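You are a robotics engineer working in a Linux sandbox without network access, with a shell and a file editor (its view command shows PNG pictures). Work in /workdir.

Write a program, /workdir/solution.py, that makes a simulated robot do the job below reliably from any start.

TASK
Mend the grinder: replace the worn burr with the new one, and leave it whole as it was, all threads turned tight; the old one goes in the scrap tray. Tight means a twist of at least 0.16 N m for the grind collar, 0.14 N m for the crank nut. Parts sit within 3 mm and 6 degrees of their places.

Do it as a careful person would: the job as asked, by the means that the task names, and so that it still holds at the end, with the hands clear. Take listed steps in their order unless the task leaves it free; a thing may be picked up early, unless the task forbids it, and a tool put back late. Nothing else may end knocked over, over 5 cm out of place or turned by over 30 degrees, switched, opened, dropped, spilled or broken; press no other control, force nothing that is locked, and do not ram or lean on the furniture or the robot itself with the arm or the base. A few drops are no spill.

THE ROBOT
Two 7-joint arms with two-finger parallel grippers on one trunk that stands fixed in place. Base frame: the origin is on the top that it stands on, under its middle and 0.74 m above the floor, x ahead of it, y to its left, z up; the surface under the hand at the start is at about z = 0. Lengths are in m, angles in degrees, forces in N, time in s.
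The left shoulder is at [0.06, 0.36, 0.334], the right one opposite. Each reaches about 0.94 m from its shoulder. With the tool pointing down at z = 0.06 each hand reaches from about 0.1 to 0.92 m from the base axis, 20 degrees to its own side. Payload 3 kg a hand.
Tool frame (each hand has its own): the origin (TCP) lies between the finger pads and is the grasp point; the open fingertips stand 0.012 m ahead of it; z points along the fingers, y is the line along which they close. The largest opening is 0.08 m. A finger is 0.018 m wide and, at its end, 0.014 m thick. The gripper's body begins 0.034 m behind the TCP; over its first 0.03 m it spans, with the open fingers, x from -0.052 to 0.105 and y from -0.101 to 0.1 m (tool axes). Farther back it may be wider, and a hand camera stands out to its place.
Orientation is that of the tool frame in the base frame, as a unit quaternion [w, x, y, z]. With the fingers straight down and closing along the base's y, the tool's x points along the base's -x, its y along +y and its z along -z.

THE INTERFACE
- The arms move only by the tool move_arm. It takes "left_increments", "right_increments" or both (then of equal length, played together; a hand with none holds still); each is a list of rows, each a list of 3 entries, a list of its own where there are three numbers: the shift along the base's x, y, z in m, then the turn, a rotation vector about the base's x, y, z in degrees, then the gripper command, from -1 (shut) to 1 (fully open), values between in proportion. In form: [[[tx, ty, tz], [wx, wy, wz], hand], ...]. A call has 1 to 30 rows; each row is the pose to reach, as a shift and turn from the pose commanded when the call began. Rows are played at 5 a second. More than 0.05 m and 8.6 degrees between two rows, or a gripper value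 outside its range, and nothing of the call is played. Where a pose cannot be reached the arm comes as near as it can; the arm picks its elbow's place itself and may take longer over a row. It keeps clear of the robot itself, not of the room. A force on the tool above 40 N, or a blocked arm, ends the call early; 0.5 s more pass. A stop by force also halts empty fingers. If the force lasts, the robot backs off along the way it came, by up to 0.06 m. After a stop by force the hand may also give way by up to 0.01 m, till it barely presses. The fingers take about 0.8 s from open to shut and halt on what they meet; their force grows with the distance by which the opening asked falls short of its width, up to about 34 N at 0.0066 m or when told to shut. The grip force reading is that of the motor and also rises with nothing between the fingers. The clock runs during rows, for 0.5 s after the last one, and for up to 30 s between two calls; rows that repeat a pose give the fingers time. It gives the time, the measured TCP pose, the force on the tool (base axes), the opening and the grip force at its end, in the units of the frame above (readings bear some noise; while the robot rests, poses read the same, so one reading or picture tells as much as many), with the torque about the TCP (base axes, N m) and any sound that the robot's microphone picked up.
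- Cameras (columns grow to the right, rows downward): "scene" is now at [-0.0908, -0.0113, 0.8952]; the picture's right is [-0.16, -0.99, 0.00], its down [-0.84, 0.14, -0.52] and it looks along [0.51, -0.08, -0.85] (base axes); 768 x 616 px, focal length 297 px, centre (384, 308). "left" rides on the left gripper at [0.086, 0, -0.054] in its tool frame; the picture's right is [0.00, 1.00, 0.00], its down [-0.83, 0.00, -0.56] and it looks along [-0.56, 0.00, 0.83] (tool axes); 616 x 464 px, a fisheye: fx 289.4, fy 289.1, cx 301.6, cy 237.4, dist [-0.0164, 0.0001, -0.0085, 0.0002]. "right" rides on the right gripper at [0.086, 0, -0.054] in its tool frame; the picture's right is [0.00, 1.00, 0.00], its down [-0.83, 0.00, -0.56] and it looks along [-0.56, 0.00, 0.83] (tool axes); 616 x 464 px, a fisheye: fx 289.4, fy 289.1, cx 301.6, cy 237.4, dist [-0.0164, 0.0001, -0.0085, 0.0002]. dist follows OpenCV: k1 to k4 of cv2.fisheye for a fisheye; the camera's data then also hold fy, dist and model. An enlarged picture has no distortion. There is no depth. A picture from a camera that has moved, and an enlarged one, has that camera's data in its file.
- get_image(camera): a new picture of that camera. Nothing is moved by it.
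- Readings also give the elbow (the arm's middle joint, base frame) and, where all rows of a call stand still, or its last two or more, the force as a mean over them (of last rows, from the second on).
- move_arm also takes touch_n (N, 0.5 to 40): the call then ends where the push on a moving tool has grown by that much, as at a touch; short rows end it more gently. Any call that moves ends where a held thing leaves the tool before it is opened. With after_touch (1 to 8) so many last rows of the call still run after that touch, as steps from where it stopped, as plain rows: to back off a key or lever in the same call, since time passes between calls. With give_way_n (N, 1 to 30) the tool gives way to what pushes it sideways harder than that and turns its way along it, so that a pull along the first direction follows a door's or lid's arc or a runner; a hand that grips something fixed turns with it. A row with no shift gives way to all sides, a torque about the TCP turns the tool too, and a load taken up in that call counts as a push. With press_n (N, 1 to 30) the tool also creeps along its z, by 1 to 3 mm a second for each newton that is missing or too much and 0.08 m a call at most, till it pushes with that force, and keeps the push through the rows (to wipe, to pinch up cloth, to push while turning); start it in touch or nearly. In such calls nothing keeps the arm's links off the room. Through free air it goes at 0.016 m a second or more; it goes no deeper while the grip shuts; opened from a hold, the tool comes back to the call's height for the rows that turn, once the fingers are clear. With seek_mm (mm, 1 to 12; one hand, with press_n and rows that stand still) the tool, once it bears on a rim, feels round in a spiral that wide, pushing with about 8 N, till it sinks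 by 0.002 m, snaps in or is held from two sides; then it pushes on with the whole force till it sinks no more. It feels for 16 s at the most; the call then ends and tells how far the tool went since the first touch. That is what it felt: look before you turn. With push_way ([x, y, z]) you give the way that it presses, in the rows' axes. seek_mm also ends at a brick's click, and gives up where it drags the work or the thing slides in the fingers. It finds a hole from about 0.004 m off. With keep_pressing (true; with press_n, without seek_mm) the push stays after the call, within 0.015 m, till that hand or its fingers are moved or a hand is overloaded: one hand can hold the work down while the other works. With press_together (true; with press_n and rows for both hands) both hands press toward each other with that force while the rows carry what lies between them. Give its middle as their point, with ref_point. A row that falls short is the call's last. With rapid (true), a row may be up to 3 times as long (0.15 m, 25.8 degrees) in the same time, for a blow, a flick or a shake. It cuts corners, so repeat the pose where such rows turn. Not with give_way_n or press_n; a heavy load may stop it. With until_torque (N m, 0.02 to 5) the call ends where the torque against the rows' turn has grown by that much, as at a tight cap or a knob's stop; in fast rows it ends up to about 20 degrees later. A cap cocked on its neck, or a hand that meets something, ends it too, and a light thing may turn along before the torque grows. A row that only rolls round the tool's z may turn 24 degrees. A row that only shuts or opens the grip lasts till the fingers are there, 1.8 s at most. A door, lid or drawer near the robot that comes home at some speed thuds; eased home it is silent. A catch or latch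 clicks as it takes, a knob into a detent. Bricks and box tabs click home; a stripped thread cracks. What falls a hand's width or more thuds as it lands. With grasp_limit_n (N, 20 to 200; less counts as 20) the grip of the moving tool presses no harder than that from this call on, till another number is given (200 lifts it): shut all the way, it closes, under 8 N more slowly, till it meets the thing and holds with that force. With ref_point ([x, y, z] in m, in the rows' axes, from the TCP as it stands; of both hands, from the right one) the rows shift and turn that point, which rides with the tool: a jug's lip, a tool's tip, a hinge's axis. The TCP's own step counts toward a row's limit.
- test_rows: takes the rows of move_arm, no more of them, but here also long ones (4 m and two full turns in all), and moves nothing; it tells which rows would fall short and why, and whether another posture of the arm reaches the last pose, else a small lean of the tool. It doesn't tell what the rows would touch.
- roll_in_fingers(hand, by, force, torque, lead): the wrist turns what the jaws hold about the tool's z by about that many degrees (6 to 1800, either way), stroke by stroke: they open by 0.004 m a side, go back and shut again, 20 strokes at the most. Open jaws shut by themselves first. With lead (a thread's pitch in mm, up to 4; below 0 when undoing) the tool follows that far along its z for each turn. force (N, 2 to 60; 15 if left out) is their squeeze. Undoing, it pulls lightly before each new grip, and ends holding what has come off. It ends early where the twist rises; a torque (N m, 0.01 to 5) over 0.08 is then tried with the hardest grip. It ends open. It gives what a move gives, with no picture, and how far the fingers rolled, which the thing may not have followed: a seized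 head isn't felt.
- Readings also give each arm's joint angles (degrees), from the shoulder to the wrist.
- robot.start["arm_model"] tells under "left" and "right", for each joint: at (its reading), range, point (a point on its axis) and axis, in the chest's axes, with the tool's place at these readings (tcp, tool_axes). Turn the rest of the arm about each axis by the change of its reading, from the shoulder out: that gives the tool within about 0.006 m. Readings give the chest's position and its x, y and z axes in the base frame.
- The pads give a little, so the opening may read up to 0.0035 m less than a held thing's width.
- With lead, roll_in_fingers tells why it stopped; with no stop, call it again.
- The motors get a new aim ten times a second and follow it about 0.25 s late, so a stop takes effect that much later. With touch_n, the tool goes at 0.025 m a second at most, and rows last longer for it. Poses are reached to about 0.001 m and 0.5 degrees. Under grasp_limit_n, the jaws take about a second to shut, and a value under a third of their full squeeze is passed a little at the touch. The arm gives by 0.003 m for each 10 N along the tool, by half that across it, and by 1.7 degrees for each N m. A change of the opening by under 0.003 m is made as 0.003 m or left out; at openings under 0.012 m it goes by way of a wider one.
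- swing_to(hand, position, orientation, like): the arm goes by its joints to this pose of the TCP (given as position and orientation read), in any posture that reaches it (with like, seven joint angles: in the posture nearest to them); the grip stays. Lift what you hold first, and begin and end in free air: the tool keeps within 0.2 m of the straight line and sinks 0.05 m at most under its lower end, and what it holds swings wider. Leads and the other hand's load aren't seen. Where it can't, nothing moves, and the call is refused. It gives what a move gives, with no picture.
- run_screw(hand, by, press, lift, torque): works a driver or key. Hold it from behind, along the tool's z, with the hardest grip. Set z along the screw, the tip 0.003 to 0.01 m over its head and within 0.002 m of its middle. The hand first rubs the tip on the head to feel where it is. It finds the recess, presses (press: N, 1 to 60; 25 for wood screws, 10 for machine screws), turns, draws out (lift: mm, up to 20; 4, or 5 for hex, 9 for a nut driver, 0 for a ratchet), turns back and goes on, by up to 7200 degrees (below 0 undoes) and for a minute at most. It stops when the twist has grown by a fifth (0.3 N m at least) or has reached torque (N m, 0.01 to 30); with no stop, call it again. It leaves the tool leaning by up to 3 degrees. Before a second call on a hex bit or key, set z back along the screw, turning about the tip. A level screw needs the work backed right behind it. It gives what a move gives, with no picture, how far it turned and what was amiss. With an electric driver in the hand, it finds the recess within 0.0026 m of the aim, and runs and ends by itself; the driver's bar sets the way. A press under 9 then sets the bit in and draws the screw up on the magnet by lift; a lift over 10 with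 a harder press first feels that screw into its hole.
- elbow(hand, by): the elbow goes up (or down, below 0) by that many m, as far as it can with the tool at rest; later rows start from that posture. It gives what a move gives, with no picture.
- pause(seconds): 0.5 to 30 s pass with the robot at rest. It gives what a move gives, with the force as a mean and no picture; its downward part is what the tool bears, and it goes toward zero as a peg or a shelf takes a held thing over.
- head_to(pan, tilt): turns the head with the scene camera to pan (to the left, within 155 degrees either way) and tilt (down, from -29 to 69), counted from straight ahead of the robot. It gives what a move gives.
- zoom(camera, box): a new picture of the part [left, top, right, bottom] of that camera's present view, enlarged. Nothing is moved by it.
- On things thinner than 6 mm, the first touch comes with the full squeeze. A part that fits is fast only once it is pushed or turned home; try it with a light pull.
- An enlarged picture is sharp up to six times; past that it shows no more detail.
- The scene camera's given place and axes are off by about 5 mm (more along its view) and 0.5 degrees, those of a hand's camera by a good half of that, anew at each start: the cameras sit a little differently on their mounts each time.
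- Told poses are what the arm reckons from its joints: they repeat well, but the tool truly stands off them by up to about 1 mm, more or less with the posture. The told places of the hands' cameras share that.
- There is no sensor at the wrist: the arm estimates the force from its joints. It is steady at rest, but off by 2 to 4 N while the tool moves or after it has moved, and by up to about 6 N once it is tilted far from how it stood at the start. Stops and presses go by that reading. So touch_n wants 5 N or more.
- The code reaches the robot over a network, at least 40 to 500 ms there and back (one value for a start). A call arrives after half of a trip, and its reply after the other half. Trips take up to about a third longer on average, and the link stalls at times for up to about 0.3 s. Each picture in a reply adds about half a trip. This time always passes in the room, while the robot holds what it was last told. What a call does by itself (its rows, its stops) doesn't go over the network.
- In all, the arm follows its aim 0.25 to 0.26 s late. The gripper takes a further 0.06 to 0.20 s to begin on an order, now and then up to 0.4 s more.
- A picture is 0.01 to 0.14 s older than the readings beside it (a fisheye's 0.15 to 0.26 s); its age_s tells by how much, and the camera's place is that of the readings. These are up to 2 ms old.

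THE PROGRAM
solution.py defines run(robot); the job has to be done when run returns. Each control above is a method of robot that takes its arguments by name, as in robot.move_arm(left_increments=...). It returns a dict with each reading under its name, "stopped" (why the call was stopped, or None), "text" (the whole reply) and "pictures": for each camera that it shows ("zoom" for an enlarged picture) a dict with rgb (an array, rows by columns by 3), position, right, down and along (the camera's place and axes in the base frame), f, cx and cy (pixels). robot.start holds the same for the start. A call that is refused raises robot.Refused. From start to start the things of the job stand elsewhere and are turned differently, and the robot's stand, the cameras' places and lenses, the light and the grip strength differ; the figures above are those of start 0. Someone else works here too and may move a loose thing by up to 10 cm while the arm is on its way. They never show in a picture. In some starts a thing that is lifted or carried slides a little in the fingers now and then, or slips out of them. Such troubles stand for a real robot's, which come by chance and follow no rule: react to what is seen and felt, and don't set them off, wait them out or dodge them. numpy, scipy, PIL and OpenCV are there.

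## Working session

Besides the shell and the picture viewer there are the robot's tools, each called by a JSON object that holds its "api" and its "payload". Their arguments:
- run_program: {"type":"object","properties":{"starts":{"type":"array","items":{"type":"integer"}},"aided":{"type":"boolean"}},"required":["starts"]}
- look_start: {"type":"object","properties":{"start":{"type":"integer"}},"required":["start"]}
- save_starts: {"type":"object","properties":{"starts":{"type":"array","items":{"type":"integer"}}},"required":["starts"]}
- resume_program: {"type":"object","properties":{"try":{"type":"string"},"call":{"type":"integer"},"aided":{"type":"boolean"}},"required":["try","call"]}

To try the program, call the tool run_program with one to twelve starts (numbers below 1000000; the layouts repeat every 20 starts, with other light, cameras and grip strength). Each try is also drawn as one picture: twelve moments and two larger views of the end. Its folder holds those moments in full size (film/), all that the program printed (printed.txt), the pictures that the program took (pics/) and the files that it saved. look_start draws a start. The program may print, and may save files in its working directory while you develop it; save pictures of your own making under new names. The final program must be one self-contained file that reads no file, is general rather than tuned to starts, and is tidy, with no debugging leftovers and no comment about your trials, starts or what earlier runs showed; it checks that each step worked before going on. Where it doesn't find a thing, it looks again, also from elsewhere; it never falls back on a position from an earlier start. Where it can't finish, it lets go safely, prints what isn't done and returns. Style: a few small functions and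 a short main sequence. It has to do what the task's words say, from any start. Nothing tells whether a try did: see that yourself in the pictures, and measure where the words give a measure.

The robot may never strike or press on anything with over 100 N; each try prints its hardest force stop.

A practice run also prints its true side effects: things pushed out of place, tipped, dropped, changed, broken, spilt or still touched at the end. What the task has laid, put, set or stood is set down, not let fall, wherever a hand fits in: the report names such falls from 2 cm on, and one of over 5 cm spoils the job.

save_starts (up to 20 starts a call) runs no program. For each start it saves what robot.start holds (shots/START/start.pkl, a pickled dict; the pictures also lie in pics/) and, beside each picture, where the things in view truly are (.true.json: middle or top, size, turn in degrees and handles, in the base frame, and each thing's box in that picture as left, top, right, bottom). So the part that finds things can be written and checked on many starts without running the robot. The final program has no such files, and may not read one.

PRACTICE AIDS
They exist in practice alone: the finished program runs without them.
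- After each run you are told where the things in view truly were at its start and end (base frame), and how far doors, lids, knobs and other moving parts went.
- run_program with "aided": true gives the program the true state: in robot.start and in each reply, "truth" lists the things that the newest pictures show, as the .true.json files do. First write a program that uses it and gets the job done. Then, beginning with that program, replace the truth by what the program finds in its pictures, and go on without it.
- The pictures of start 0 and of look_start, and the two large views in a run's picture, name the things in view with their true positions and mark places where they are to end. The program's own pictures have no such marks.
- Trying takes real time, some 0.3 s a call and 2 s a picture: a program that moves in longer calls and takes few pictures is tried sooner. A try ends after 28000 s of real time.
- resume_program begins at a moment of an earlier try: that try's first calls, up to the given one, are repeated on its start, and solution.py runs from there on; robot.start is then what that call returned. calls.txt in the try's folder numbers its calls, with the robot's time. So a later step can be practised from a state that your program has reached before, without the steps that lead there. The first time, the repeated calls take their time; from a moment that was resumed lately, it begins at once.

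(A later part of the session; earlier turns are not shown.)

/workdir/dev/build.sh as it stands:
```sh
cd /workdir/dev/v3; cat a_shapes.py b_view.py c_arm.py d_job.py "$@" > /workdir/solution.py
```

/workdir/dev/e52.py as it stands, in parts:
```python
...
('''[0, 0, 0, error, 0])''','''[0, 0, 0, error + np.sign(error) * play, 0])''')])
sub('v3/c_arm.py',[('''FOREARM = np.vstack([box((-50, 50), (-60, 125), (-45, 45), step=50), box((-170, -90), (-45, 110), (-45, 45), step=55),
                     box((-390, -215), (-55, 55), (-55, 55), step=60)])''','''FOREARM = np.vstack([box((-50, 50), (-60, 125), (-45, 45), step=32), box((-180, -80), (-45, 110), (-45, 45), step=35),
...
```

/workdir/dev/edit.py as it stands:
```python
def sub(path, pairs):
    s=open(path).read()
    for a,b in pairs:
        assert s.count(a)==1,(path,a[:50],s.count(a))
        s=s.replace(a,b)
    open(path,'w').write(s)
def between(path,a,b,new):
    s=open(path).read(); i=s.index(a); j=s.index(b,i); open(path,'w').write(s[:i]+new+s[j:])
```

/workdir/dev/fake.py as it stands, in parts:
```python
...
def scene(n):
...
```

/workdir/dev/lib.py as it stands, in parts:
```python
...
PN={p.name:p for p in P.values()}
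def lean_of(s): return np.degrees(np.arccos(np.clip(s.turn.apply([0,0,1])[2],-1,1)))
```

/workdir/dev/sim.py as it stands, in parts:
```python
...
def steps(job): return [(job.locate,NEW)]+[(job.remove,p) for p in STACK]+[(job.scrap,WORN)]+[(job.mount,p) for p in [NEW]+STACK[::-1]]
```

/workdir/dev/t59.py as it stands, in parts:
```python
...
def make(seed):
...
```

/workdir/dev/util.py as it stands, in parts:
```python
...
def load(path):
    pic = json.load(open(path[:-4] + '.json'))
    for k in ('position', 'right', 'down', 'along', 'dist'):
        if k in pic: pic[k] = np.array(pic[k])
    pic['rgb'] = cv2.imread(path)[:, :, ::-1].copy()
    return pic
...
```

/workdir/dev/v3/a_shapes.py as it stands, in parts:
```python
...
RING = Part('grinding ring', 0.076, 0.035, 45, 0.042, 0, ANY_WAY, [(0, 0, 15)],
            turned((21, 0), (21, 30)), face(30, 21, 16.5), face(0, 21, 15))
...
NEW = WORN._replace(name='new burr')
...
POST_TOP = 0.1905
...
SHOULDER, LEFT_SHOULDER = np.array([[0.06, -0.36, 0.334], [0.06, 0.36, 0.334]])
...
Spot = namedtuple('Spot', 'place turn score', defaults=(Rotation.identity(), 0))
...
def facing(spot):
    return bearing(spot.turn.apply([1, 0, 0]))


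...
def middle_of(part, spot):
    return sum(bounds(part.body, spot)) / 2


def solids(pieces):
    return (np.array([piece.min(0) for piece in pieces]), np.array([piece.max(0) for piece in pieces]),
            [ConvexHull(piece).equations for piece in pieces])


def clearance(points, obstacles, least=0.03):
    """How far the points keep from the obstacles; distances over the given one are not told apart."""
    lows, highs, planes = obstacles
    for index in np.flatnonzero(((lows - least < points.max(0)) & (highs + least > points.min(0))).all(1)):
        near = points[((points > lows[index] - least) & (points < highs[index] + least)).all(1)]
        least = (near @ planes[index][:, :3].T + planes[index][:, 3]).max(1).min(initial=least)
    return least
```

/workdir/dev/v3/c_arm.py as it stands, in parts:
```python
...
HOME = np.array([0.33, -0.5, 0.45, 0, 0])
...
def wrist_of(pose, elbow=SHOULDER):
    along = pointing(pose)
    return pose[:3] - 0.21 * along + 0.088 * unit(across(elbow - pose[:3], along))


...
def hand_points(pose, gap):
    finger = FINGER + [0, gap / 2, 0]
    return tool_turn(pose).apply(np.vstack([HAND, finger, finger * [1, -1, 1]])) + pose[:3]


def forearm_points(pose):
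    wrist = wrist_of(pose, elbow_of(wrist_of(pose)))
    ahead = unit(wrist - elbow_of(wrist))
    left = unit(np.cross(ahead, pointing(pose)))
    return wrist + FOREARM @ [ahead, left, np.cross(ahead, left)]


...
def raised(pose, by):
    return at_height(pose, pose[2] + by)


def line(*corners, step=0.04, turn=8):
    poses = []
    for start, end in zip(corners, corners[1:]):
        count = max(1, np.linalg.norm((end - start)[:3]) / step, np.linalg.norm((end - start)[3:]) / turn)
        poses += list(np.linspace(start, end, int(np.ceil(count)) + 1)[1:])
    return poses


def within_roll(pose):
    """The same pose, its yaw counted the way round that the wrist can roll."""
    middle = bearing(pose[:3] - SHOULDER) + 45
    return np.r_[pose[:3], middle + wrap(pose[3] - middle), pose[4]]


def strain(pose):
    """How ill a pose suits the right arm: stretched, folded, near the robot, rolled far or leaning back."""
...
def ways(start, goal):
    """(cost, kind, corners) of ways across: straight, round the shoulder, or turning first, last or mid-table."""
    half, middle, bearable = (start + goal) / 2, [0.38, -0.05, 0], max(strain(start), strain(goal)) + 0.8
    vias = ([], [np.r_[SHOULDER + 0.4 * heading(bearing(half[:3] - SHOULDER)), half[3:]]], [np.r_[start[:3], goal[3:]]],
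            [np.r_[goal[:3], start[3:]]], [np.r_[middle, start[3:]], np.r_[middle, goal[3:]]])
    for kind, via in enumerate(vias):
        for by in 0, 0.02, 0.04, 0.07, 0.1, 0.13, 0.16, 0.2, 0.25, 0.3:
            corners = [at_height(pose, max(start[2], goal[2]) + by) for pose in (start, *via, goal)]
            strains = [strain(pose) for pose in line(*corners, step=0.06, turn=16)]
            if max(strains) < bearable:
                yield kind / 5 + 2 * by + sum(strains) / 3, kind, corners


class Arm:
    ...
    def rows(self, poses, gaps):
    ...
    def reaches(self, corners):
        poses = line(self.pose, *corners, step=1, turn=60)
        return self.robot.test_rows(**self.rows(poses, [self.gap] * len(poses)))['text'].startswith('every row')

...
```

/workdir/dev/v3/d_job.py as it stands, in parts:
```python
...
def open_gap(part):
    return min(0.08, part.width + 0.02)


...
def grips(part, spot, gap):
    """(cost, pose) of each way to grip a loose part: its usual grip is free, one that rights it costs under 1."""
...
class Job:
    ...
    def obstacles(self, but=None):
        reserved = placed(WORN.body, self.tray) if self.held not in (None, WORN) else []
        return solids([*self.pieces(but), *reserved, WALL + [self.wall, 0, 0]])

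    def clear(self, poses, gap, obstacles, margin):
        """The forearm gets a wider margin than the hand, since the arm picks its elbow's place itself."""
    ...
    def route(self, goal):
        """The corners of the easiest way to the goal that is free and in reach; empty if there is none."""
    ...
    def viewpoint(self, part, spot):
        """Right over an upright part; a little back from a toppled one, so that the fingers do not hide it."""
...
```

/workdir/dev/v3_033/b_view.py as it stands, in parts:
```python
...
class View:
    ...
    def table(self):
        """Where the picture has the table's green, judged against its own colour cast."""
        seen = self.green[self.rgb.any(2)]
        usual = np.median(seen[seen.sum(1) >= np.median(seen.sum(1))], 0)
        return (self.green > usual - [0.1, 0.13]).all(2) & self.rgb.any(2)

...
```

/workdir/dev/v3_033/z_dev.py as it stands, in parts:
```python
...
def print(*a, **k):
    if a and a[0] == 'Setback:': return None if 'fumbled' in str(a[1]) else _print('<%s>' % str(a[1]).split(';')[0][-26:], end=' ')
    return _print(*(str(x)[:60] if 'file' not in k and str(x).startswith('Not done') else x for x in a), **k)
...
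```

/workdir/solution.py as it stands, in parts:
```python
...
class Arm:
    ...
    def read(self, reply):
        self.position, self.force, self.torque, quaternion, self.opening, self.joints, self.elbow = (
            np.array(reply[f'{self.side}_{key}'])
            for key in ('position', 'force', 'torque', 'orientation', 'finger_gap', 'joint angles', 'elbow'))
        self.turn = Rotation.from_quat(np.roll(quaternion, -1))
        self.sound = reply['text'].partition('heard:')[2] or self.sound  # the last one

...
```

```bash
cd /workdir/dev; sleep 200; wc -l /tmp/mc.txt; grep -v ' ok ' /tmp/mc.txt | cut -c1-220 | tail -n +6; cat > t60.py <<'EOF'
from t59 import *
for seed in 47,74:
    job=make(seed)
    for f,p in steps(job):
        try: f(p); job.barred=[]
        except Setback as e: break
    print(seed,job.parked,job.arm.pose,facing(job.lf))
    goal=np.r_[job.axis[:2], POST_TOP + 0.018 + RING.hold, 90,45]; O=job.obstacles()
    print('strains',strain(job.arm.pose),strain(goal),'home',len(job.route(HOME)))
    for c,k,corners in sorted(ways(job.arm.pose,goal),key=lambda w:w[0]):
        P_=line(*corners,step=0.015)
        print(round(c,2),k,round(corners[0][2],2),'hand %.3f fore %.3f'%(min(clearance(hand_points(p,job.arm.gap),O) for p in P_),min(clearance(forearm_points(p),O) for p in P_)),job.arm.reaches([*corners,goal]))
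EOF
python t60.py
```

```text
160 /tmp/mc.txt
142 FAIL mount new burr the hand cannot get at the new burr at [ 0.35 -0.28  0.25 30.   20.  ] [ 0.27 -0.1 ] [0.37 0.22] [ 0.45 -0.43] [ 0.32 -0.3 ] 0.6 [0.27, -0.1, 0.24, 150.0, 45.0]
47 [[239, 203, 112], [239, -503, -19], [358, -576, -16], [263, -284, 61], [215, -600, -37], [477, -551, -105], [430, 209, 170], [430, 57, 68]] [  0.48  -0.55   0.09 -80.    45.  ] 2.3684718240065794
strains 0.05275072405356371 0.007280101785996586 home 3
0.07 0 0.24 hand -0.016 fore 0.030 True
0.11 0 0.26 hand -0.016 fore 0.030 True
0.15 0 0.28 hand -0.016 fore 0.030 True
0.21 0 0.31 hand -0.016 fore 0.030 True
0.27 0 0.34 hand -0.016 fore 0.030 True
0.28 1 0.24 hand -0.063 fore 0.029 True
0.32 1 0.26 hand -0.063 fore 0.030 True
0.34 0 0.37 hand -0.016 fore 0.030 True
0.36 1 0.28 hand -0.063 fore 0.030 True
0.4 0 0.4 hand -0.016 fore 0.030 True
0.42 1 0.31 hand -0.063 fore 0.030 True
0.48 1 0.34 hand -0.063 fore 0.030 True
0.49 0 0.44 hand -0.016 fore 0.030 True
0.54 1 0.37 hand -0.063 fore 0.030 True
0.6 0 0.49 hand -0.016 fore 0.030 True
0.61 1 0.4 hand -0.063 fore 0.030 True
0.63 2 0.24 hand -0.086 fore -0.017 True
0.67 2 0.26 hand -0.086 fore -0.016 True
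0.7 1 0.44 hand -0.063 fore 0.030 True
0.71 2 0.28 hand -0.086 fore -0.015 True
0.73 0 0.54 hand -0.016 fore 0.030 True
0.77 2 0.31 hand -0.086 fore -0.014 True
0.81 1 0.49 hand -0.063 fore 0.030 True
0.83 2 0.34 hand -0.086 fore -0.012 True
0.89 2 0.37 hand -0.086 fore -0.011 True
0.96 2 0.4 hand -0.086 fore -0.010 True
1.04 1 0.54 hand -0.063 fore 0.030 True
1.08 2 0.44 hand -0.086 fore -0.009 True
1.37 2 0.49 hand -0.086 fore -0.017 True
1.78 2 0.54 hand -0.086 fore -0.027 True
74 [[430, 203, 137], [215, -527, -27], [572, -527, 2], [382, -551, -11], [144, -600, -51], [501, -600, -89], [314, 300, -10]] [  0.5   -0.6    0.09 -70.    45.  ] -17.555324817040656
strains 0.043009111573379645 0.15173335611557096 home 3
0.12 0 0.24 hand -0.023 fore 0.030 True
0.16 0 0.26 hand -0.017 fore 0.030 True
0.2 0 0.28 hand -0.015 fore 0.030 True
0.26 0 0.31 hand -0.015 fore 0.030 True
0.32 1 0.24 hand -0.047 fore 0.030 True
0.33 0 0.34 hand -0.015 fore 0.030 True
0.36 1 0.26 hand -0.047 fore 0.030 True
0.39 0 0.37 hand -0.015 fore 0.030 True
0.4 1 0.28 hand -0.047 fore 0.030 True
0.46 0 0.4 hand -0.015 fore 0.030 True
0.46 1 0.31 hand -0.047 fore 0.030 True
0.53 1 0.34 hand -0.047 fore 0.030 True
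0.55 0 0.44 hand -0.015 fore 0.030 True
0.59 1 0.37 hand -0.047 fore 0.030 True
0.66 1 0.4 hand -0.047 fore 0.030 True
0.71 0 0.49 hand -0.015 fore 0.030 True
0.75 1 0.44 hand -0.047 fore 0.030 True
0.82 2 0.24 hand -0.082 fore -0.017 True
0.86 2 0.26 hand -0.082 fore -0.016 True
0.9 2 0.28 hand -0.082 fore -0.016 True
0.94 1 0.49 hand -0.047 fore 0.030 True
0.97 2 0.31 hand -0.082 fore -0.015 True
1.03 0 0.54 hand -0.015 fore 0.030 True
1.05 2 0.34 hand -0.082 fore -0.014 True
1.17 2 0.37 hand -0.082 fore -0.013 True
1.32 2 0.4 hand -0.082 fore -0.012 True
1.49 1 0.54 hand -0.047 fore 0.030 True
1.55 2 0.44 hand -0.082 fore -0.015 True
1.92 2 0.49 hand -0.082 fore -0.024 True
```

```bash
cd /workdir/dev; cat > e54.py <<'EOF'
from edit import *
sub('v3/c_arm.py',[('''"""(cost, kind, corners) of ways across: straight, round the shoulder, or turning first, last or mid-table."""''',
'''"""(cost, kind, corners) of ways across: straight, round the shoulder, turning first, last or midway, by HOME."""'''),
('''[np.r_[middle, start[3:]], np.r_[middle, goal[3:]]])''','''[np.r_[middle, start[3:]], np.r_[middle, goal[3:]]], [HOME])''')])
EOF
python e54.py; python t59.py 47 48; python t59.py 74 75; cat > t61.py <<'EOF'
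from t59 import *
for n in range(20):
    job=scene(n); lf=job.fixtures[3:4]; print('%.2f'%clearance((job.spots[NEW].place+[0,0,.01])[None],solids(lf),1),end=' ')
print()
for seed in 57,94,97,142:
    job=make(seed); O=job.obstacles(NEW); s=job.spots[NEW]
    print(seed,s.place,'to leaflet %.3f'%clearance((s.place+[0,0,.01])[None],solids(job.fixtures[3:4]),1))
    job.arm.pose=job.viewpoint(NEW,s); gap=open_gap(NEW); rows=[]
    for c,p in grips(NEW,s,gap):
        p=within_roll(p); D=[raised(p,b) for b in np.arange(0,.26,.02)]
        if job.clear(D,gap,O,0): rows.append((c+strain(p),p,np.linalg.norm(wrist_of(p)-SHOULDER),job.arm.reaches([p,raised(p,.1)]),min(clearance(hand_points(q,gap),O) for q in D),min(clearance(forearm_points(q),O) for q in D)))
    rows.sort(key=lambda r:r[0]); print(len(rows),sum(r[3] for r in rows))
    for r in rows[:5]: print('   %.2f'%r[0],r[1],'%.3f'%r[2],r[3],'%.3f %.3f'%r[4:],len(job.route(r[1])))
EOF
python t61.py
```

```text
47 ok [ 0.27 -0.  ] [0.43 0.21] [ 0.52 -0.26] [ 0.35 -0.04] 0.5 [0.27, -0.0, 0.26, 150.0, 45.0]
74 ok [0.27 0.05] [0.31 0.3 ] [ 0.43 -0.19] [ 0.15 -0.1 ] 0.5 [0.27, 0.05, 0.26, 150.0, 45.0]
0.23 0.27 0.15 0.14 0.10 0.15 0.31 0.17 0.18 0.33 0.12 0.16 0.24 0.11 0.18 0.24 0.07 0.17 0.12 0.18 
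57 [ 0.28 -0.3   0.  ] to leaflet 0.042
139 0
   5.94 [  0.28  -0.3    0.09 140.    45.  ] 0.131 False 0.004 0.030 0
   6.13 [ 0.28 -0.3   0.08 30.    0.  ] 0.145 False 0.030 0.030 0
   6.13 [ 0.28 -0.3   0.08 45.    0.  ] 0.145 False 0.022 0.030 0
   6.14 [ 0.28 -0.3   0.08 15.    0.  ] 0.145 False 0.030 0.030 0
   6.14 [ 0.28 -0.3   0.08 60.    0.  ] 0.145 False 0.005 0.030 0
94 [ 0.22 -0.36  0.  ] to leaflet 0.107
316 2
   1.68 [ 0.22 -0.36  0.09 50.   45.  ] 0.220 True 0.004 0.030 3
   2.08 [ 0.22 -0.36  0.09 60.   45.  ] 0.207 False 0.004 0.030 0
   2.54 [ 0.22 -0.36  0.09 70.   45.  ] 0.192 False 0.005 0.030 0
   2.74 [  0.22  -0.36   0.09 -70.    45.  ] 0.186 False 0.017 0.030 0
   3.11 [ 0.22 -0.36  0.09 80.   45.  ] 0.175 False 0.005 0.030 0
97 [ 0.24 -0.28  0.  ] to leaflet 0.062
217 1
   2.82 [  0.24  -0.28   0.09 110.    45.  ] 0.183 False 0.008 0.030 0
   3.55 [  0.24  -0.28   0.09 120.    45.  ] 0.163 False 0.017 0.030 0
   3.83 [  0.23  -0.28   0.09 105.    55.  ] 0.224 True 0.004 0.030 3
   4.30 [  0.24  -0.28   0.09 130.    45.  ] 0.142 False 0.028 0.030 0
   4.41 [  0.23  -0.28   0.04 120.    55.  ] 0.212 False 0.004 0.030 0
142 [ 0.32 -0.3   0.  ] to leaflet 0.029
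82 0
   4.90 [ 0.32 -0.3   0.08 30.    0.  ] 0.180 False 0.001 0.030 0
   4.91 [ 0.32 -0.3   0.08 15.    0.  ] 0.180 False 0.015 0.030 0
   4.92 [ 0.32 -0.3   0.08 -0.    0.  ] 0.180 False 0.012 0.030 0
   4.94 [  0.32  -0.3    0.08 -15.     0.  ] 0.180 False 0.017 0.030 0
   4.95 [  0.32  -0.3    0.08 -30.     0.  ] 0.180 False 0.005 0.030 0
```

```bash
cd /workdir/dev; ls -t cases | head -14; cat > t62.py <<'EOF'
from fake import *
import sys
for f in sorted(glob.glob('cases/*.pkl'),key=os.path.getmtime)[-12:]:
    c=pickle.load(open(f,'rb')); job=scene(c['n']); part=PN[c['part']]
    job.spots={PN[k]:Spot(*v) for k,v in c['spots'].items()}; job.arm.pose=c['pose']
    if c['held'] or part not in job.spots: print(f,'held'); continue
    s=job.spots[part]; O=job.obstacles(part); out=[]
    try: job.arm.pose=job.viewpoint(part,s); v='view ok'
    except Setback: v='NO VIEW'
    for gap in open_gap(part), part.width+.007,.08:
        rows=[]
        for cost,p in grips(part,s,gap):
            p=within_roll(p); D=[raised(p,b) for b in np.arange(0,.26,.02)]
            if job.clear(D,gap,O,0): rows.append((cost+strain(p),p,job.arm.reaches([p,raised(p,.1)])))
        ok=[r for r in rows if r[2]]; ok.sort(key=lambda r:r[0])
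        out.append('%d/%d/%d'%(len(rows),len(ok),sum(bool(job.route(r[1])) for r in ok[:5])))
    print(f,middle_of(part,s),round(lean_of(s)),v,out,'room %.3f'%clearance(middle_of(part,s)[None],O,.2))
EOF
python t62.py
```

```text
11_ollar_0.pkl
10_burr_0.pkl
10_ollar_1.pkl
10_crank_1.pkl
10_knut_1.pkl
7_ollar_0.pkl
6_opper_0.pkl
7_knut_0.pkl
3_ollar_1.pkl
0_opper_0.pkl
1_cover_0.pkl
5_knut_1.pkl
0_burr_1.pkl
2_burr_1.pkl
cases/5_knut_1.pkl [ 0.44 -0.2   0.01] 180 view ok ['0/0/0', '0/0/0', '1/1/1'] room 0.020
cases/1_cover_0.pkl [ 0.49 -0.02  0.03] 90 view ok ['0/0/0', '0/0/0', '0/0/0'] room 0.023
cases/0_opper_0.pkl [ 0.19 -0.27  0.03] 63 view ok ['41/0/0', '14/0/0', '41/0/0'] room 0.051
cases/3_ollar_1.pkl [ 0.2  -0.14  0.02] 180 view ok ['40/0/0', '40/0/0', '34/0/0'] room 0.032
cases/7_knut_0.pkl [ 0.4  -0.11  0.01] 180 view ok ['0/0/0', '0/0/0', '0/0/0'] room 0.020
cases/6_opper_0.pkl [ 0.26 -0.14  0.03] 90 view ok ['27/0/0', '11/0/0', '27/0/0'] room 0.033
cases/7_ollar_0.pkl [ 0.51 -0.09  0.03] 90 view ok ['1/0/0', '0/0/0', '1/0/0'] room 0.009
cases/10_knut_1.pkl [0.34 0.   0.01] 180 view ok ['0/0/0', '0/0/0', '0/0/0'] room 0.012
cases/10_crank_1.pkl held
cases/10_ollar_1.pkl [0.41 0.02 0.03] 90 view ok ['0/0/0', '0/0/0', '0/0/0'] room 0.055
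cases/10_burr_0.pkl [0.41 0.02 0.01] 94 view ok ['0/0/0', '0/0/0', '0/0/0'] room 0.054
cases/11_ollar_0.pkl [ 0.18 -0.14  0.02] 180 view ok ['45/0/0', '45/0/0', '45/0/0'] room 0.035
```

```bash
cd /workdir; sh dev/build.sh; cp solution.py dev/clean_040.py; awk 'length>120' solution.py; diff dev/clean_037.py solution.py; python -c "import ast;ast.parse(open('solution.py').read())"
```

```text
359c359
<     """(cost, kind, corners) of ways across: straight, round the shoulder, or turning first, last or mid-table."""
---
>     """(cost, kind, corners) of ways across: straight, round the shoulder, turning first, last or midway, by HOME."""
362c362
<             [np.r_[goal[:3], start[3:]]], [np.r_[middle, start[3:]], np.r_[middle, goal[3:]]])
---
>             [np.r_[goal[:3], start[3:]]], [np.r_[middle, start[3:]], np.r_[middle, goal[3:]]], [HOME])
953,954c953,954
<             arm.play(stroke + [at_height(stroke[-1] if stroke else arm.pose, z + 0.003)] * 2)
<             if arm.position[2] > z + 0.002:
---
>             arm.play(stroke + [at_height(stroke[-1] if stroke else arm.pose, z + 0.005)] * 2)
>             if arm.position[2] > z + 0.0028:
```

{"api": "run_program", "payload": {"starts": [502,503,504,505,506,507,508,509,510,511,512,513]}}

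```text
start 502: the program ran to its end; ended at 832 s after 543 calls; force stops 0; side effects: none; picture: runs/040_start502/film.png
truly, at the start (base frame, m): new burr middle [0.392, -0.12, 0.052], turned 82.0 degrees; hopper cover middle [0.37, 0.0, 0.155], turned -90.0 degrees; grinder crank middle [0.37, -0.038, 0.188], turned -90.0 degrees; grind collar middle [0.37, 0.0, 0.101], turned -90.0 degrees; copper hopper middle [0.37, 0.0, 0.131], turned -90.0 degrees; crank nut middle [0.37, 0.0, 0.189], turned -90.0 degrees; mill scrap top [0.527, 0.251, 0.004], turned -78.0 degrees; leaflet middle [0.642, -0.284, 0.133], turned -96.0 degrees
truly, at the end (base frame, m): new burr middle [0.37, 0.0, 0.128], turned -151.0 degrees; hopper cover middle [0.37, 0.0, 0.155], turned -87.0 degrees; grinder crank middle [0.37, -0.038, 0.188], turned -91.0 degrees; grind collar middle [0.37, 0.0, 0.101], turned -49.0 degrees; copper hopper middle [0.37, 0.0, 0.131], turned -95.0 degrees; crank nut middle [0.37, 0.0, 0.189], turned 51.0 degrees; worn burr middle [0.527, 0.255, 0.056], turned -19.0 degrees; mill scrap top [0.527, 0.251, 0.004], turned -78.0 degrees
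The grinder is mended.

start 503: the program ran to its end; ended at 1083 s after 560 calls; force stops 0; side effects: none; picture: runs/040_start503/film.png
truly, at the start (base frame, m): new burr middle [0.293, -0.278, 0.052], turned 117.0 degrees; hopper cover middle [0.32, -0.1, 0.155], turned -90.0 degrees; grinder crank middle [0.32, -0.138, 0.188], turned -90.0 degrees; grind collar middle [0.32, -0.1, 0.101], turned -90.0 degrees; copper hopper middle [0.32, -0.1, 0.131], turned -90.0 degrees; crank nut middle [0.32, -0.1, 0.189], turned -90.0 degrees; mill scrap top [0.402, 0.139, 0.004], turned -93.0 degrees; leaflet middle [0.511, -0.448, 0.133], turned -103.0 degrees
truly, at the end (base frame, m): new burr middle [0.32, -0.1, 0.128], turned 151.0 degrees; hopper cover middle [0.32, -0.1, 0.155], turned -66.0 degrees; grinder crank middle [0.321, -0.138, 0.188], turned -90.0 degrees; grind collar middle [0.32, -0.1, 0.101], turned -34.0 degrees; copper hopper middle [0.32, -0.1, 0.131], turned -92.0 degrees; crank nut middle [0.32, -0.1, 0.189], turned 46.0 degrees; worn burr middle [0.401, 0.139, 0.056], turned -21.0 degrees; mill scrap top [0.402, 0.139, 0.004], turned -93.0 degrees; scrap tray middle [0.402, 0.139, 0.018], turned -93.0 degrees
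The grinder is mended.

start 504: the program ran to its end; ended at 1030 s after 584 calls; force stops 0; side effects: none; picture: runs/040_start504/film.png
truly, at the start (base frame, m): new burr middle [0.411, -0.182, 0.052], turned 151.0 degrees; hopper cover middle [0.37, 0.05, 0.155], turned -90.0 degrees; grinder crank middle [0.37, 0.012, 0.188], turned -90.0 degrees; grind collar middle [0.37, 0.05, 0.101], turned -90.0 degrees; copper hopper middle [0.37, 0.05, 0.131], turned -90.0 degrees; crank nut middle [0.37, 0.05, 0.189], turned -90.0 degrees; mill scrap top [0.314, 0.265, 0.004], turned -90.0 degrees; leaflet middle [0.609, -0.265, 0.133], turned -98.0 degrees
truly, at the end (base frame, m): new burr middle [0.37, 0.05, 0.128], turned -151.0 degrees; hopper cover middle [0.37, 0.05, 0.155], turned -90.0 degrees; grinder crank middle [0.37, 0.012, 0.188], turned -91.0 degrees; grind collar middle [0.37, 0.05, 0.101], turned -18.0 degrees; copper hopper middle [0.37, 0.05, 0.131], turned -101.0 degrees; crank nut middle [0.37, 0.05, 0.189], turned -7.0 degrees; worn burr middle [0.314, 0.264, 0.056], turned 167.0 degrees; mill scrap top [0.314, 0.265, 0.004], turned -90.0 degrees; scrap tray middle [0.314, 0.265, 0.018], turned -90.0 degrees
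The grinder is mended.

start 505: the program ran to its end; ended at 951 s after 583 calls; force stops 0; side effects: none; picture: runs/040_start505/film.png
truly, at the start (base frame, m): new burr middle [0.406, -0.209, 0.052], turned 168.0 degrees; hopper cover middle [0.37, -0.1, 0.155], turned -90.0 degrees; grinder crank middle [0.37, -0.138, 0.188], turned -90.0 degrees; grind collar middle [0.37, -0.1, 0.101], turned -90.0 degrees; copper hopper middle [0.37, -0.1, 0.131], turned -90.0 degrees; crank nut middle [0.37, -0.1, 0.189], turned -90.0 degrees; mill scrap top [0.448, 0.116, 0.004], turned -80.0 degrees; leaflet middle [0.651, -0.429, 0.133], turned -94.0 degrees; scrap tray middle [0.448, 0.116, 0.018], turned -80.0 degrees
truly, at the end (base frame, m): new burr middle [0.37, -0.1, 0.128], turned -30.0 degrees; hopper cover middle [0.37, -0.1, 0.155], turned -91.0 degrees; grinder crank middle [0.37, -0.138, 0.188], turned -91.0 degrees; grind collar middle [0.37, -0.1, 0.101], turned -11.0 degrees; copper hopper middle [0.37, -0.1, 0.131], turned -95.0 degrees; crank nut middle [0.37, -0.1, 0.189], turned 49.0 degrees; worn burr middle [0.449, 0.118, 0.056], turned -58.0 degrees; mill scrap top [0.448, 0.117, 0.004], turned -80.0 degrees; scrap tray middle [0.448, 0.117, 0.018], turned -80.0 degrees
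The grinder is mended.

start 506: the program ran to its end; ended at 1093 s after 561 calls; force stops 0; side effects: none; picture: runs/040_start506/film.png
truly, at the start (base frame, m): new burr middle [0.117, -0.19, 0.052], turned -101.0 degrees; hopper cover middle [0.32, -0.05, 0.155], turned -90.0 degrees; grinder crank middle [0.32, -0.088, 0.188], turned -90.0 degrees; grind collar middle [0.32, -0.05, 0.101], turned -90.0 degrees; copper hopper middle [0.32, -0.05, 0.131], turned -90.0 degrees; crank nut middle [0.32, -0.05, 0.189], turned -90.0 degrees; mill scrap top [0.365, 0.181, 0.004], turned -118.0 degrees; leaflet middle [0.535, -0.283, 0.133], turned -99.0 degrees
truly, at the end (base frame, m): hopper cover middle [0.32, -0.05, 0.155], turned -37.0 degrees; grinder crank middle [0.321, -0.088, 0.188], turned -89.0 degrees; grind collar middle [0.32, -0.05, 0.101], turned -14.0 degrees; copper hopper middle [0.32, -0.05, 0.131], turned -93.0 degrees; crank nut middle [0.32, -0.05, 0.189], turned 99.0 degrees; worn burr middle [0.365, 0.182, 0.056], turned 172.0 degrees; mill scrap top [0.365, 0.181, 0.004], turned -118.0 degrees; leaflet middle [0.535, -0.283, 0.133], turned -99.0 degrees; scrap tray middle [0.365, 0.181, 0.018], turned -118.0 degrees
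The grinder is mended.

start 507: the program ran to its end; ended at 968 s after 572 calls; force stops 0; side effects: none; picture: runs/040_start507/film.png
truly, at the start (base frame, m): new burr middle [0.275, 0.019, 0.052], turned -39.0 degrees; hopper cover middle [0.32, -0.05, 0.155], turned -90.0 degrees; grinder crank middle [0.32, -0.088, 0.188], turned -90.0 degrees; grind collar middle [0.32, -0.05, 0.101], turned -90.0 degrees; copper hopper middle [0.32, -0.05, 0.131], turned -90.0 degrees; crank nut middle [0.32, -0.05, 0.189], turned -90.0 degrees; mill scrap top [0.355, 0.25, 0.004], turned -88.0 degrees; leaflet middle [0.496, -0.336, 0.133], turned -82.0 degrees
truly, at the end (base frame, m): hopper cover middle [0.32, -0.05, 0.155], turned -108.0 degrees; grinder crank middle [0.32, -0.088, 0.188], turned -91.0 degrees; grind collar middle [0.32, -0.05, 0.101], turned -15.0 degrees; copper hopper middle [0.32, -0.05, 0.131], turned -84.0 degrees; crank nut middle [0.32, -0.05, 0.189], turned 51.0 degrees; worn burr middle [0.354, 0.249, 0.056], turned 160.0 degrees; mill scrap top [0.355, 0.25, 0.004], turned -88.0 degrees; leaflet middle [0.496, -0.336, 0.133], turned -82.0 degrees
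The grinder is mended.

start 508: the program ran to its end; ended at 816 s after 540 calls; force stops 0; side effects: none; picture: runs/040_start508/film.png
truly, at the start (base frame, m): new burr middle [0.282, -0.133, 0.052], turned -174.0 degrees; hopper cover middle [0.42, -0.1, 0.155], turned -90.0 degrees; grinder crank middle [0.42, -0.138, 0.188], turned -90.0 degrees; grind collar middle [0.42, -0.1, 0.101], turned -90.0 degrees; copper hopper middle [0.42, -0.1, 0.131], turned -90.0 degrees; crank nut middle [0.42, -0.1, 0.189], turned -90.0 degrees; mill scrap top [0.543, 0.21, 0.004], turned -90.0 degrees; leaflet middle [0.632, -0.411, 0.133], turned -79.0 degrees; scrap tray middle [0.543, 0.21, 0.018], turned -90.0 degrees
truly, at the end (base frame, m): new burr middle [0.42, -0.099, 0.128], turned 150.0 degrees; hopper cover middle [0.42, -0.1, 0.155], turned -89.0 degrees; grinder crank middle [0.421, -0.138, 0.188], turned -90.0 degrees; grind collar middle [0.42, -0.1, 0.101], turned -33.0 degrees; copper hopper middle [0.42, -0.1, 0.131], turned -93.0 degrees; crank nut middle [0.42, -0.1, 0.189], turned 39.0 degrees; worn burr middle [0.544, 0.212, 0.056], turned -15.0 degrees; mill scrap top [0.543, 0.21, 0.004], turned -90.0 degrees
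The grinder is mended.

start 509: the program ran to its end; ended at 1343 s after 820 calls; force stops 0; side effects: none; picture: runs/040_start509/film.png
truly, at the start (base frame, m): new burr middle [0.118, -0.193, 0.052], turned 59.0 degrees; hopper cover middle [0.37, -0.05, 0.155], turned -90.0 degrees; grinder crank middle [0.37, -0.088, 0.188], turned -90.0 degrees; grind collar middle [0.37, -0.05, 0.101], turned -90.0 degrees; copper hopper middle [0.37, -0.05, 0.131], turned -90.0 degrees; crank nut middle [0.37, -0.05, 0.189], turned -90.0 degrees; mill scrap top [0.505, 0.149, 0.004], turned -94.0 degrees; leaflet middle [0.564, -0.331, 0.133], turned -92.0 degrees; scrap tray middle [0.505, 0.149, 0.018], turned -94.0 degrees
truly, at the end (base frame, m): hopper cover middle [0.37, -0.05, 0.155], turned -105.0 degrees; grinder crank middle [0.371, -0.088, 0.188], turned -90.0 degrees; grind collar middle [0.37, -0.05, 0.101], turned -11.0 degrees; copper hopper middle [0.37, -0.05, 0.131], turned -110.0 degrees; crank nut middle [0.37, -0.05, 0.189], turned 56.0 degrees; worn burr middle [0.504, 0.153, 0.056], turned -35.0 degrees; mill scrap top [0.505, 0.149, 0.004], turned -94.0 degrees; scrap tray middle [0.505, 0.149, 0.018], turned -94.0 degrees; leaflet middle [0.564, -0.331, 0.133], turned -92.0 degrees
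Setback: stopped in row 4 (right hand): the held thing left the tool; the commanded pose is now the measured one
The grinder is mended.

start 510: the program ran to its end; ended at 942 s after 572 calls; force stops 0; side effects: none; picture: runs/040_start510/film.png
truly, at the start (base frame, m): new burr middle [0.359, 0.065, 0.052], turned -89.0 degrees; hopper cover middle [0.27, 0.05, 0.155], turned -90.0 degrees; grinder crank middle [0.27, 0.012, 0.188], turned -90.0 degrees; grind collar middle [0.27, 0.05, 0.101], turned -90.0 degrees; copper hopper middle [0.27, 0.05, 0.131], turned -90.0 degrees; crank nut middle [0.27, 0.05, 0.189], turned -90.0 degrees; worn burr middle [0.27, 0.05, 0.128], turned -90.0 degrees; mill scrap top [0.371, 0.292, 0.004], turned -78.0 degrees; leaflet middle [0.505, -0.241, 0.133], turned -76.0 degrees; scrap tray middle [0.371, 0.292, 0.018], turned -78.0 degrees
truly, at the end (base frame, m): new burr middle [0.27, 0.05, 0.128], turned -29.0 degrees; hopper cover middle [0.27, 0.05, 0.155], turned -92.0 degrees; grinder crank middle [0.271, 0.012, 0.188], turned -89.0 degrees; grind collar middle [0.27, 0.05, 0.101], turned -18.0 degrees; copper hopper middle [0.27, 0.05, 0.131], turned -79.0 degrees; crank nut middle [0.27, 0.05, 0.189], turned -131.0 degrees; worn burr middle [0.37, 0.292, 0.056], turned 157.0 degrees; mill scrap top [0.371, 0.292, 0.004], turned -78.0 degrees; scrap tray middle [0.371, 0.292, 0.018], turned -78.0 degrees
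The grinder is mended.

start 511: the program ran to its end; ended at 931 s after 544 calls; force stops 0; side effects: none; picture: runs/040_start511/film.png
truly, at the start (base frame, m): new burr middle [0.339, 0.004, 0.052], turned 167.0 degrees; hopper cover middle [0.27, -0.05, 0.155], turned -90.0 degrees; grinder crank middle [0.27, -0.088, 0.188], turned -90.0 degrees; grind collar middle [0.27, -0.05, 0.101], turned -90.0 degrees; copper hopper middle [0.27, -0.05, 0.131], turned -90.0 degrees; crank nut middle [0.27, -0.05, 0.189], turned -90.0 degrees; mill scrap top [0.322, 0.268, 0.004], turned -80.0 degrees; leaflet middle [0.541, -0.382, 0.133], turned -92.0 degrees
truly, at the end (base frame, m): new burr middle [0.27, -0.05, 0.128], turned -150.0 degrees; hopper cover middle [0.27, -0.049, 0.155], turned -88.0 degrees; grinder crank middle [0.271, -0.088, 0.188], turned -90.0 degrees; grind collar middle [0.27, -0.05, 0.101], turned -20.0 degrees; copper hopper middle [0.27, -0.05, 0.131], turned -89.0 degrees; crank nut middle [0.27, -0.05, 0.189], turned 36.0 degrees; worn burr middle [0.321, 0.268, 0.056], turned 170.0 degrees; mill scrap top [0.322, 0.268, 0.004], turned -80.0 degrees
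The grinder is mended.

start 512: the program ran to its end; ended at 885 s after 580 calls; force stops 0; side effects: none; picture: runs/040_start512/film.png
truly, at the start (base frame, m): new burr middle [0.28, -0.087, 0.052], turned -126.0 degrees; hopper cover middle [0.42, -0.05, 0.155], turned -90.0 degrees; grinder crank middle [0.42, -0.088, 0.188], turned -90.0 degrees; grind collar middle [0.42, -0.05, 0.101], turned -90.0 degrees; copper hopper middle [0.42, -0.05, 0.131], turned -90.0 degrees; crank nut middle [0.42, -0.05, 0.189], turned -90.0 degrees; mill scrap top [0.368, 0.233, 0.004], turned -82.0 degrees; leaflet middle [0.6, -0.373, 0.133], turned -99.0 degrees
truly, at the end (base frame, m): new burr middle [0.42, -0.05, 0.128], turned -90.0 degrees; hopper cover middle [0.42, -0.05, 0.155], turned -77.0 degrees; grinder crank middle [0.421, -0.088, 0.188], turned -90.0 degrees; grind collar middle [0.42, -0.05, 0.101], turned -23.0 degrees; copper hopper middle [0.42, -0.05, 0.131], turned -101.0 degrees; crank nut middle [0.42, -0.05, 0.189], turned 46.0 degrees; worn burr middle [0.369, 0.233, 0.056], turned 160.0 degrees; mill scrap top [0.368, 0.233, 0.004], turned -82.0 degrees; scrap tray middle [0.368, 0.233, 0.018], turned -82.0 degrees
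The grinder is mended.

start 513: the program ran to its end; ended at 1068 s after 669 calls; force stops 0; side effects: none; picture: runs/040_start513/film.png
truly, at the start (base frame, m): new burr middle [0.301, -0.226, 0.052], turned 144.0 degrees; hopper cover middle [0.32, -0.1, 0.155], turned -90.0 degrees; grinder crank middle [0.32, -0.138, 0.188], turned -90.0 degrees; grind collar middle [0.32, -0.1, 0.101], turned -90.0 degrees; copper hopper middle [0.32, -0.1, 0.131], turned -90.0 degrees; crank nut middle [0.32, -0.1, 0.189], turned -90.0 degrees; worn burr middle [0.32, -0.1, 0.128], turned -90.0 degrees; mill scrap top [0.45, 0.061, 0.004], turned -102.0 degrees; leaflet middle [0.501, -0.396, 0.133], turned -96.0 degrees; scrap tray middle [0.45, 0.061, 0.018], turned -102.0 degrees
truly, at the end (base frame, m): new burr middle [0.32, -0.1, 0.128], turned 150.0 degrees; hopper cover middle [0.32, -0.1, 0.155], turned -92.0 degrees; grinder crank middle [0.32, -0.138, 0.188], turned -90.0 degrees; grind collar middle [0.32, -0.1, 0.101], turned 37.0 degrees; copper hopper middle [0.32, -0.1, 0.131], turned -102.0 degrees; crank nut middle [0.32, -0.1, 0.189], turned 62.0 degrees; worn burr middle [0.449, 0.063, 0.056], turned -86.0 degrees; mill scrap top [0.45, 0.061, 0.004], turned -102.0 degrees; scrap tray middle [0.45, 0.061, 0.018], turned -102.0 degrees; leaflet middle [0.501, -0.396, 0.133], turned -96.0 degrees
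Setback: stopped in row 4 (right hand): the held thing left the tool; the commanded pose is now the measured one
Setback: stopped in row 5 (right hand): the held thing left the tool; the commanded pose is now the measured one
Setback: stopped in row 6 (right hand): the held thing left the tool; the commanded pose is now the measured one
The grinder is mended.
```

```bash
cd /workdir && cmp solution.py dev/clean_040.py && echo same && wc -l solution.py && grep -n -i -E "open\(|pickle|np\.load|imread|imwrite|truth|\.save\(|debug|TODO" solution.py | head -20; ls runs | tail -5
```

```text
same
1112 solution.py
040_start509
040_start510
040_start511
040_start512
040_start513
```

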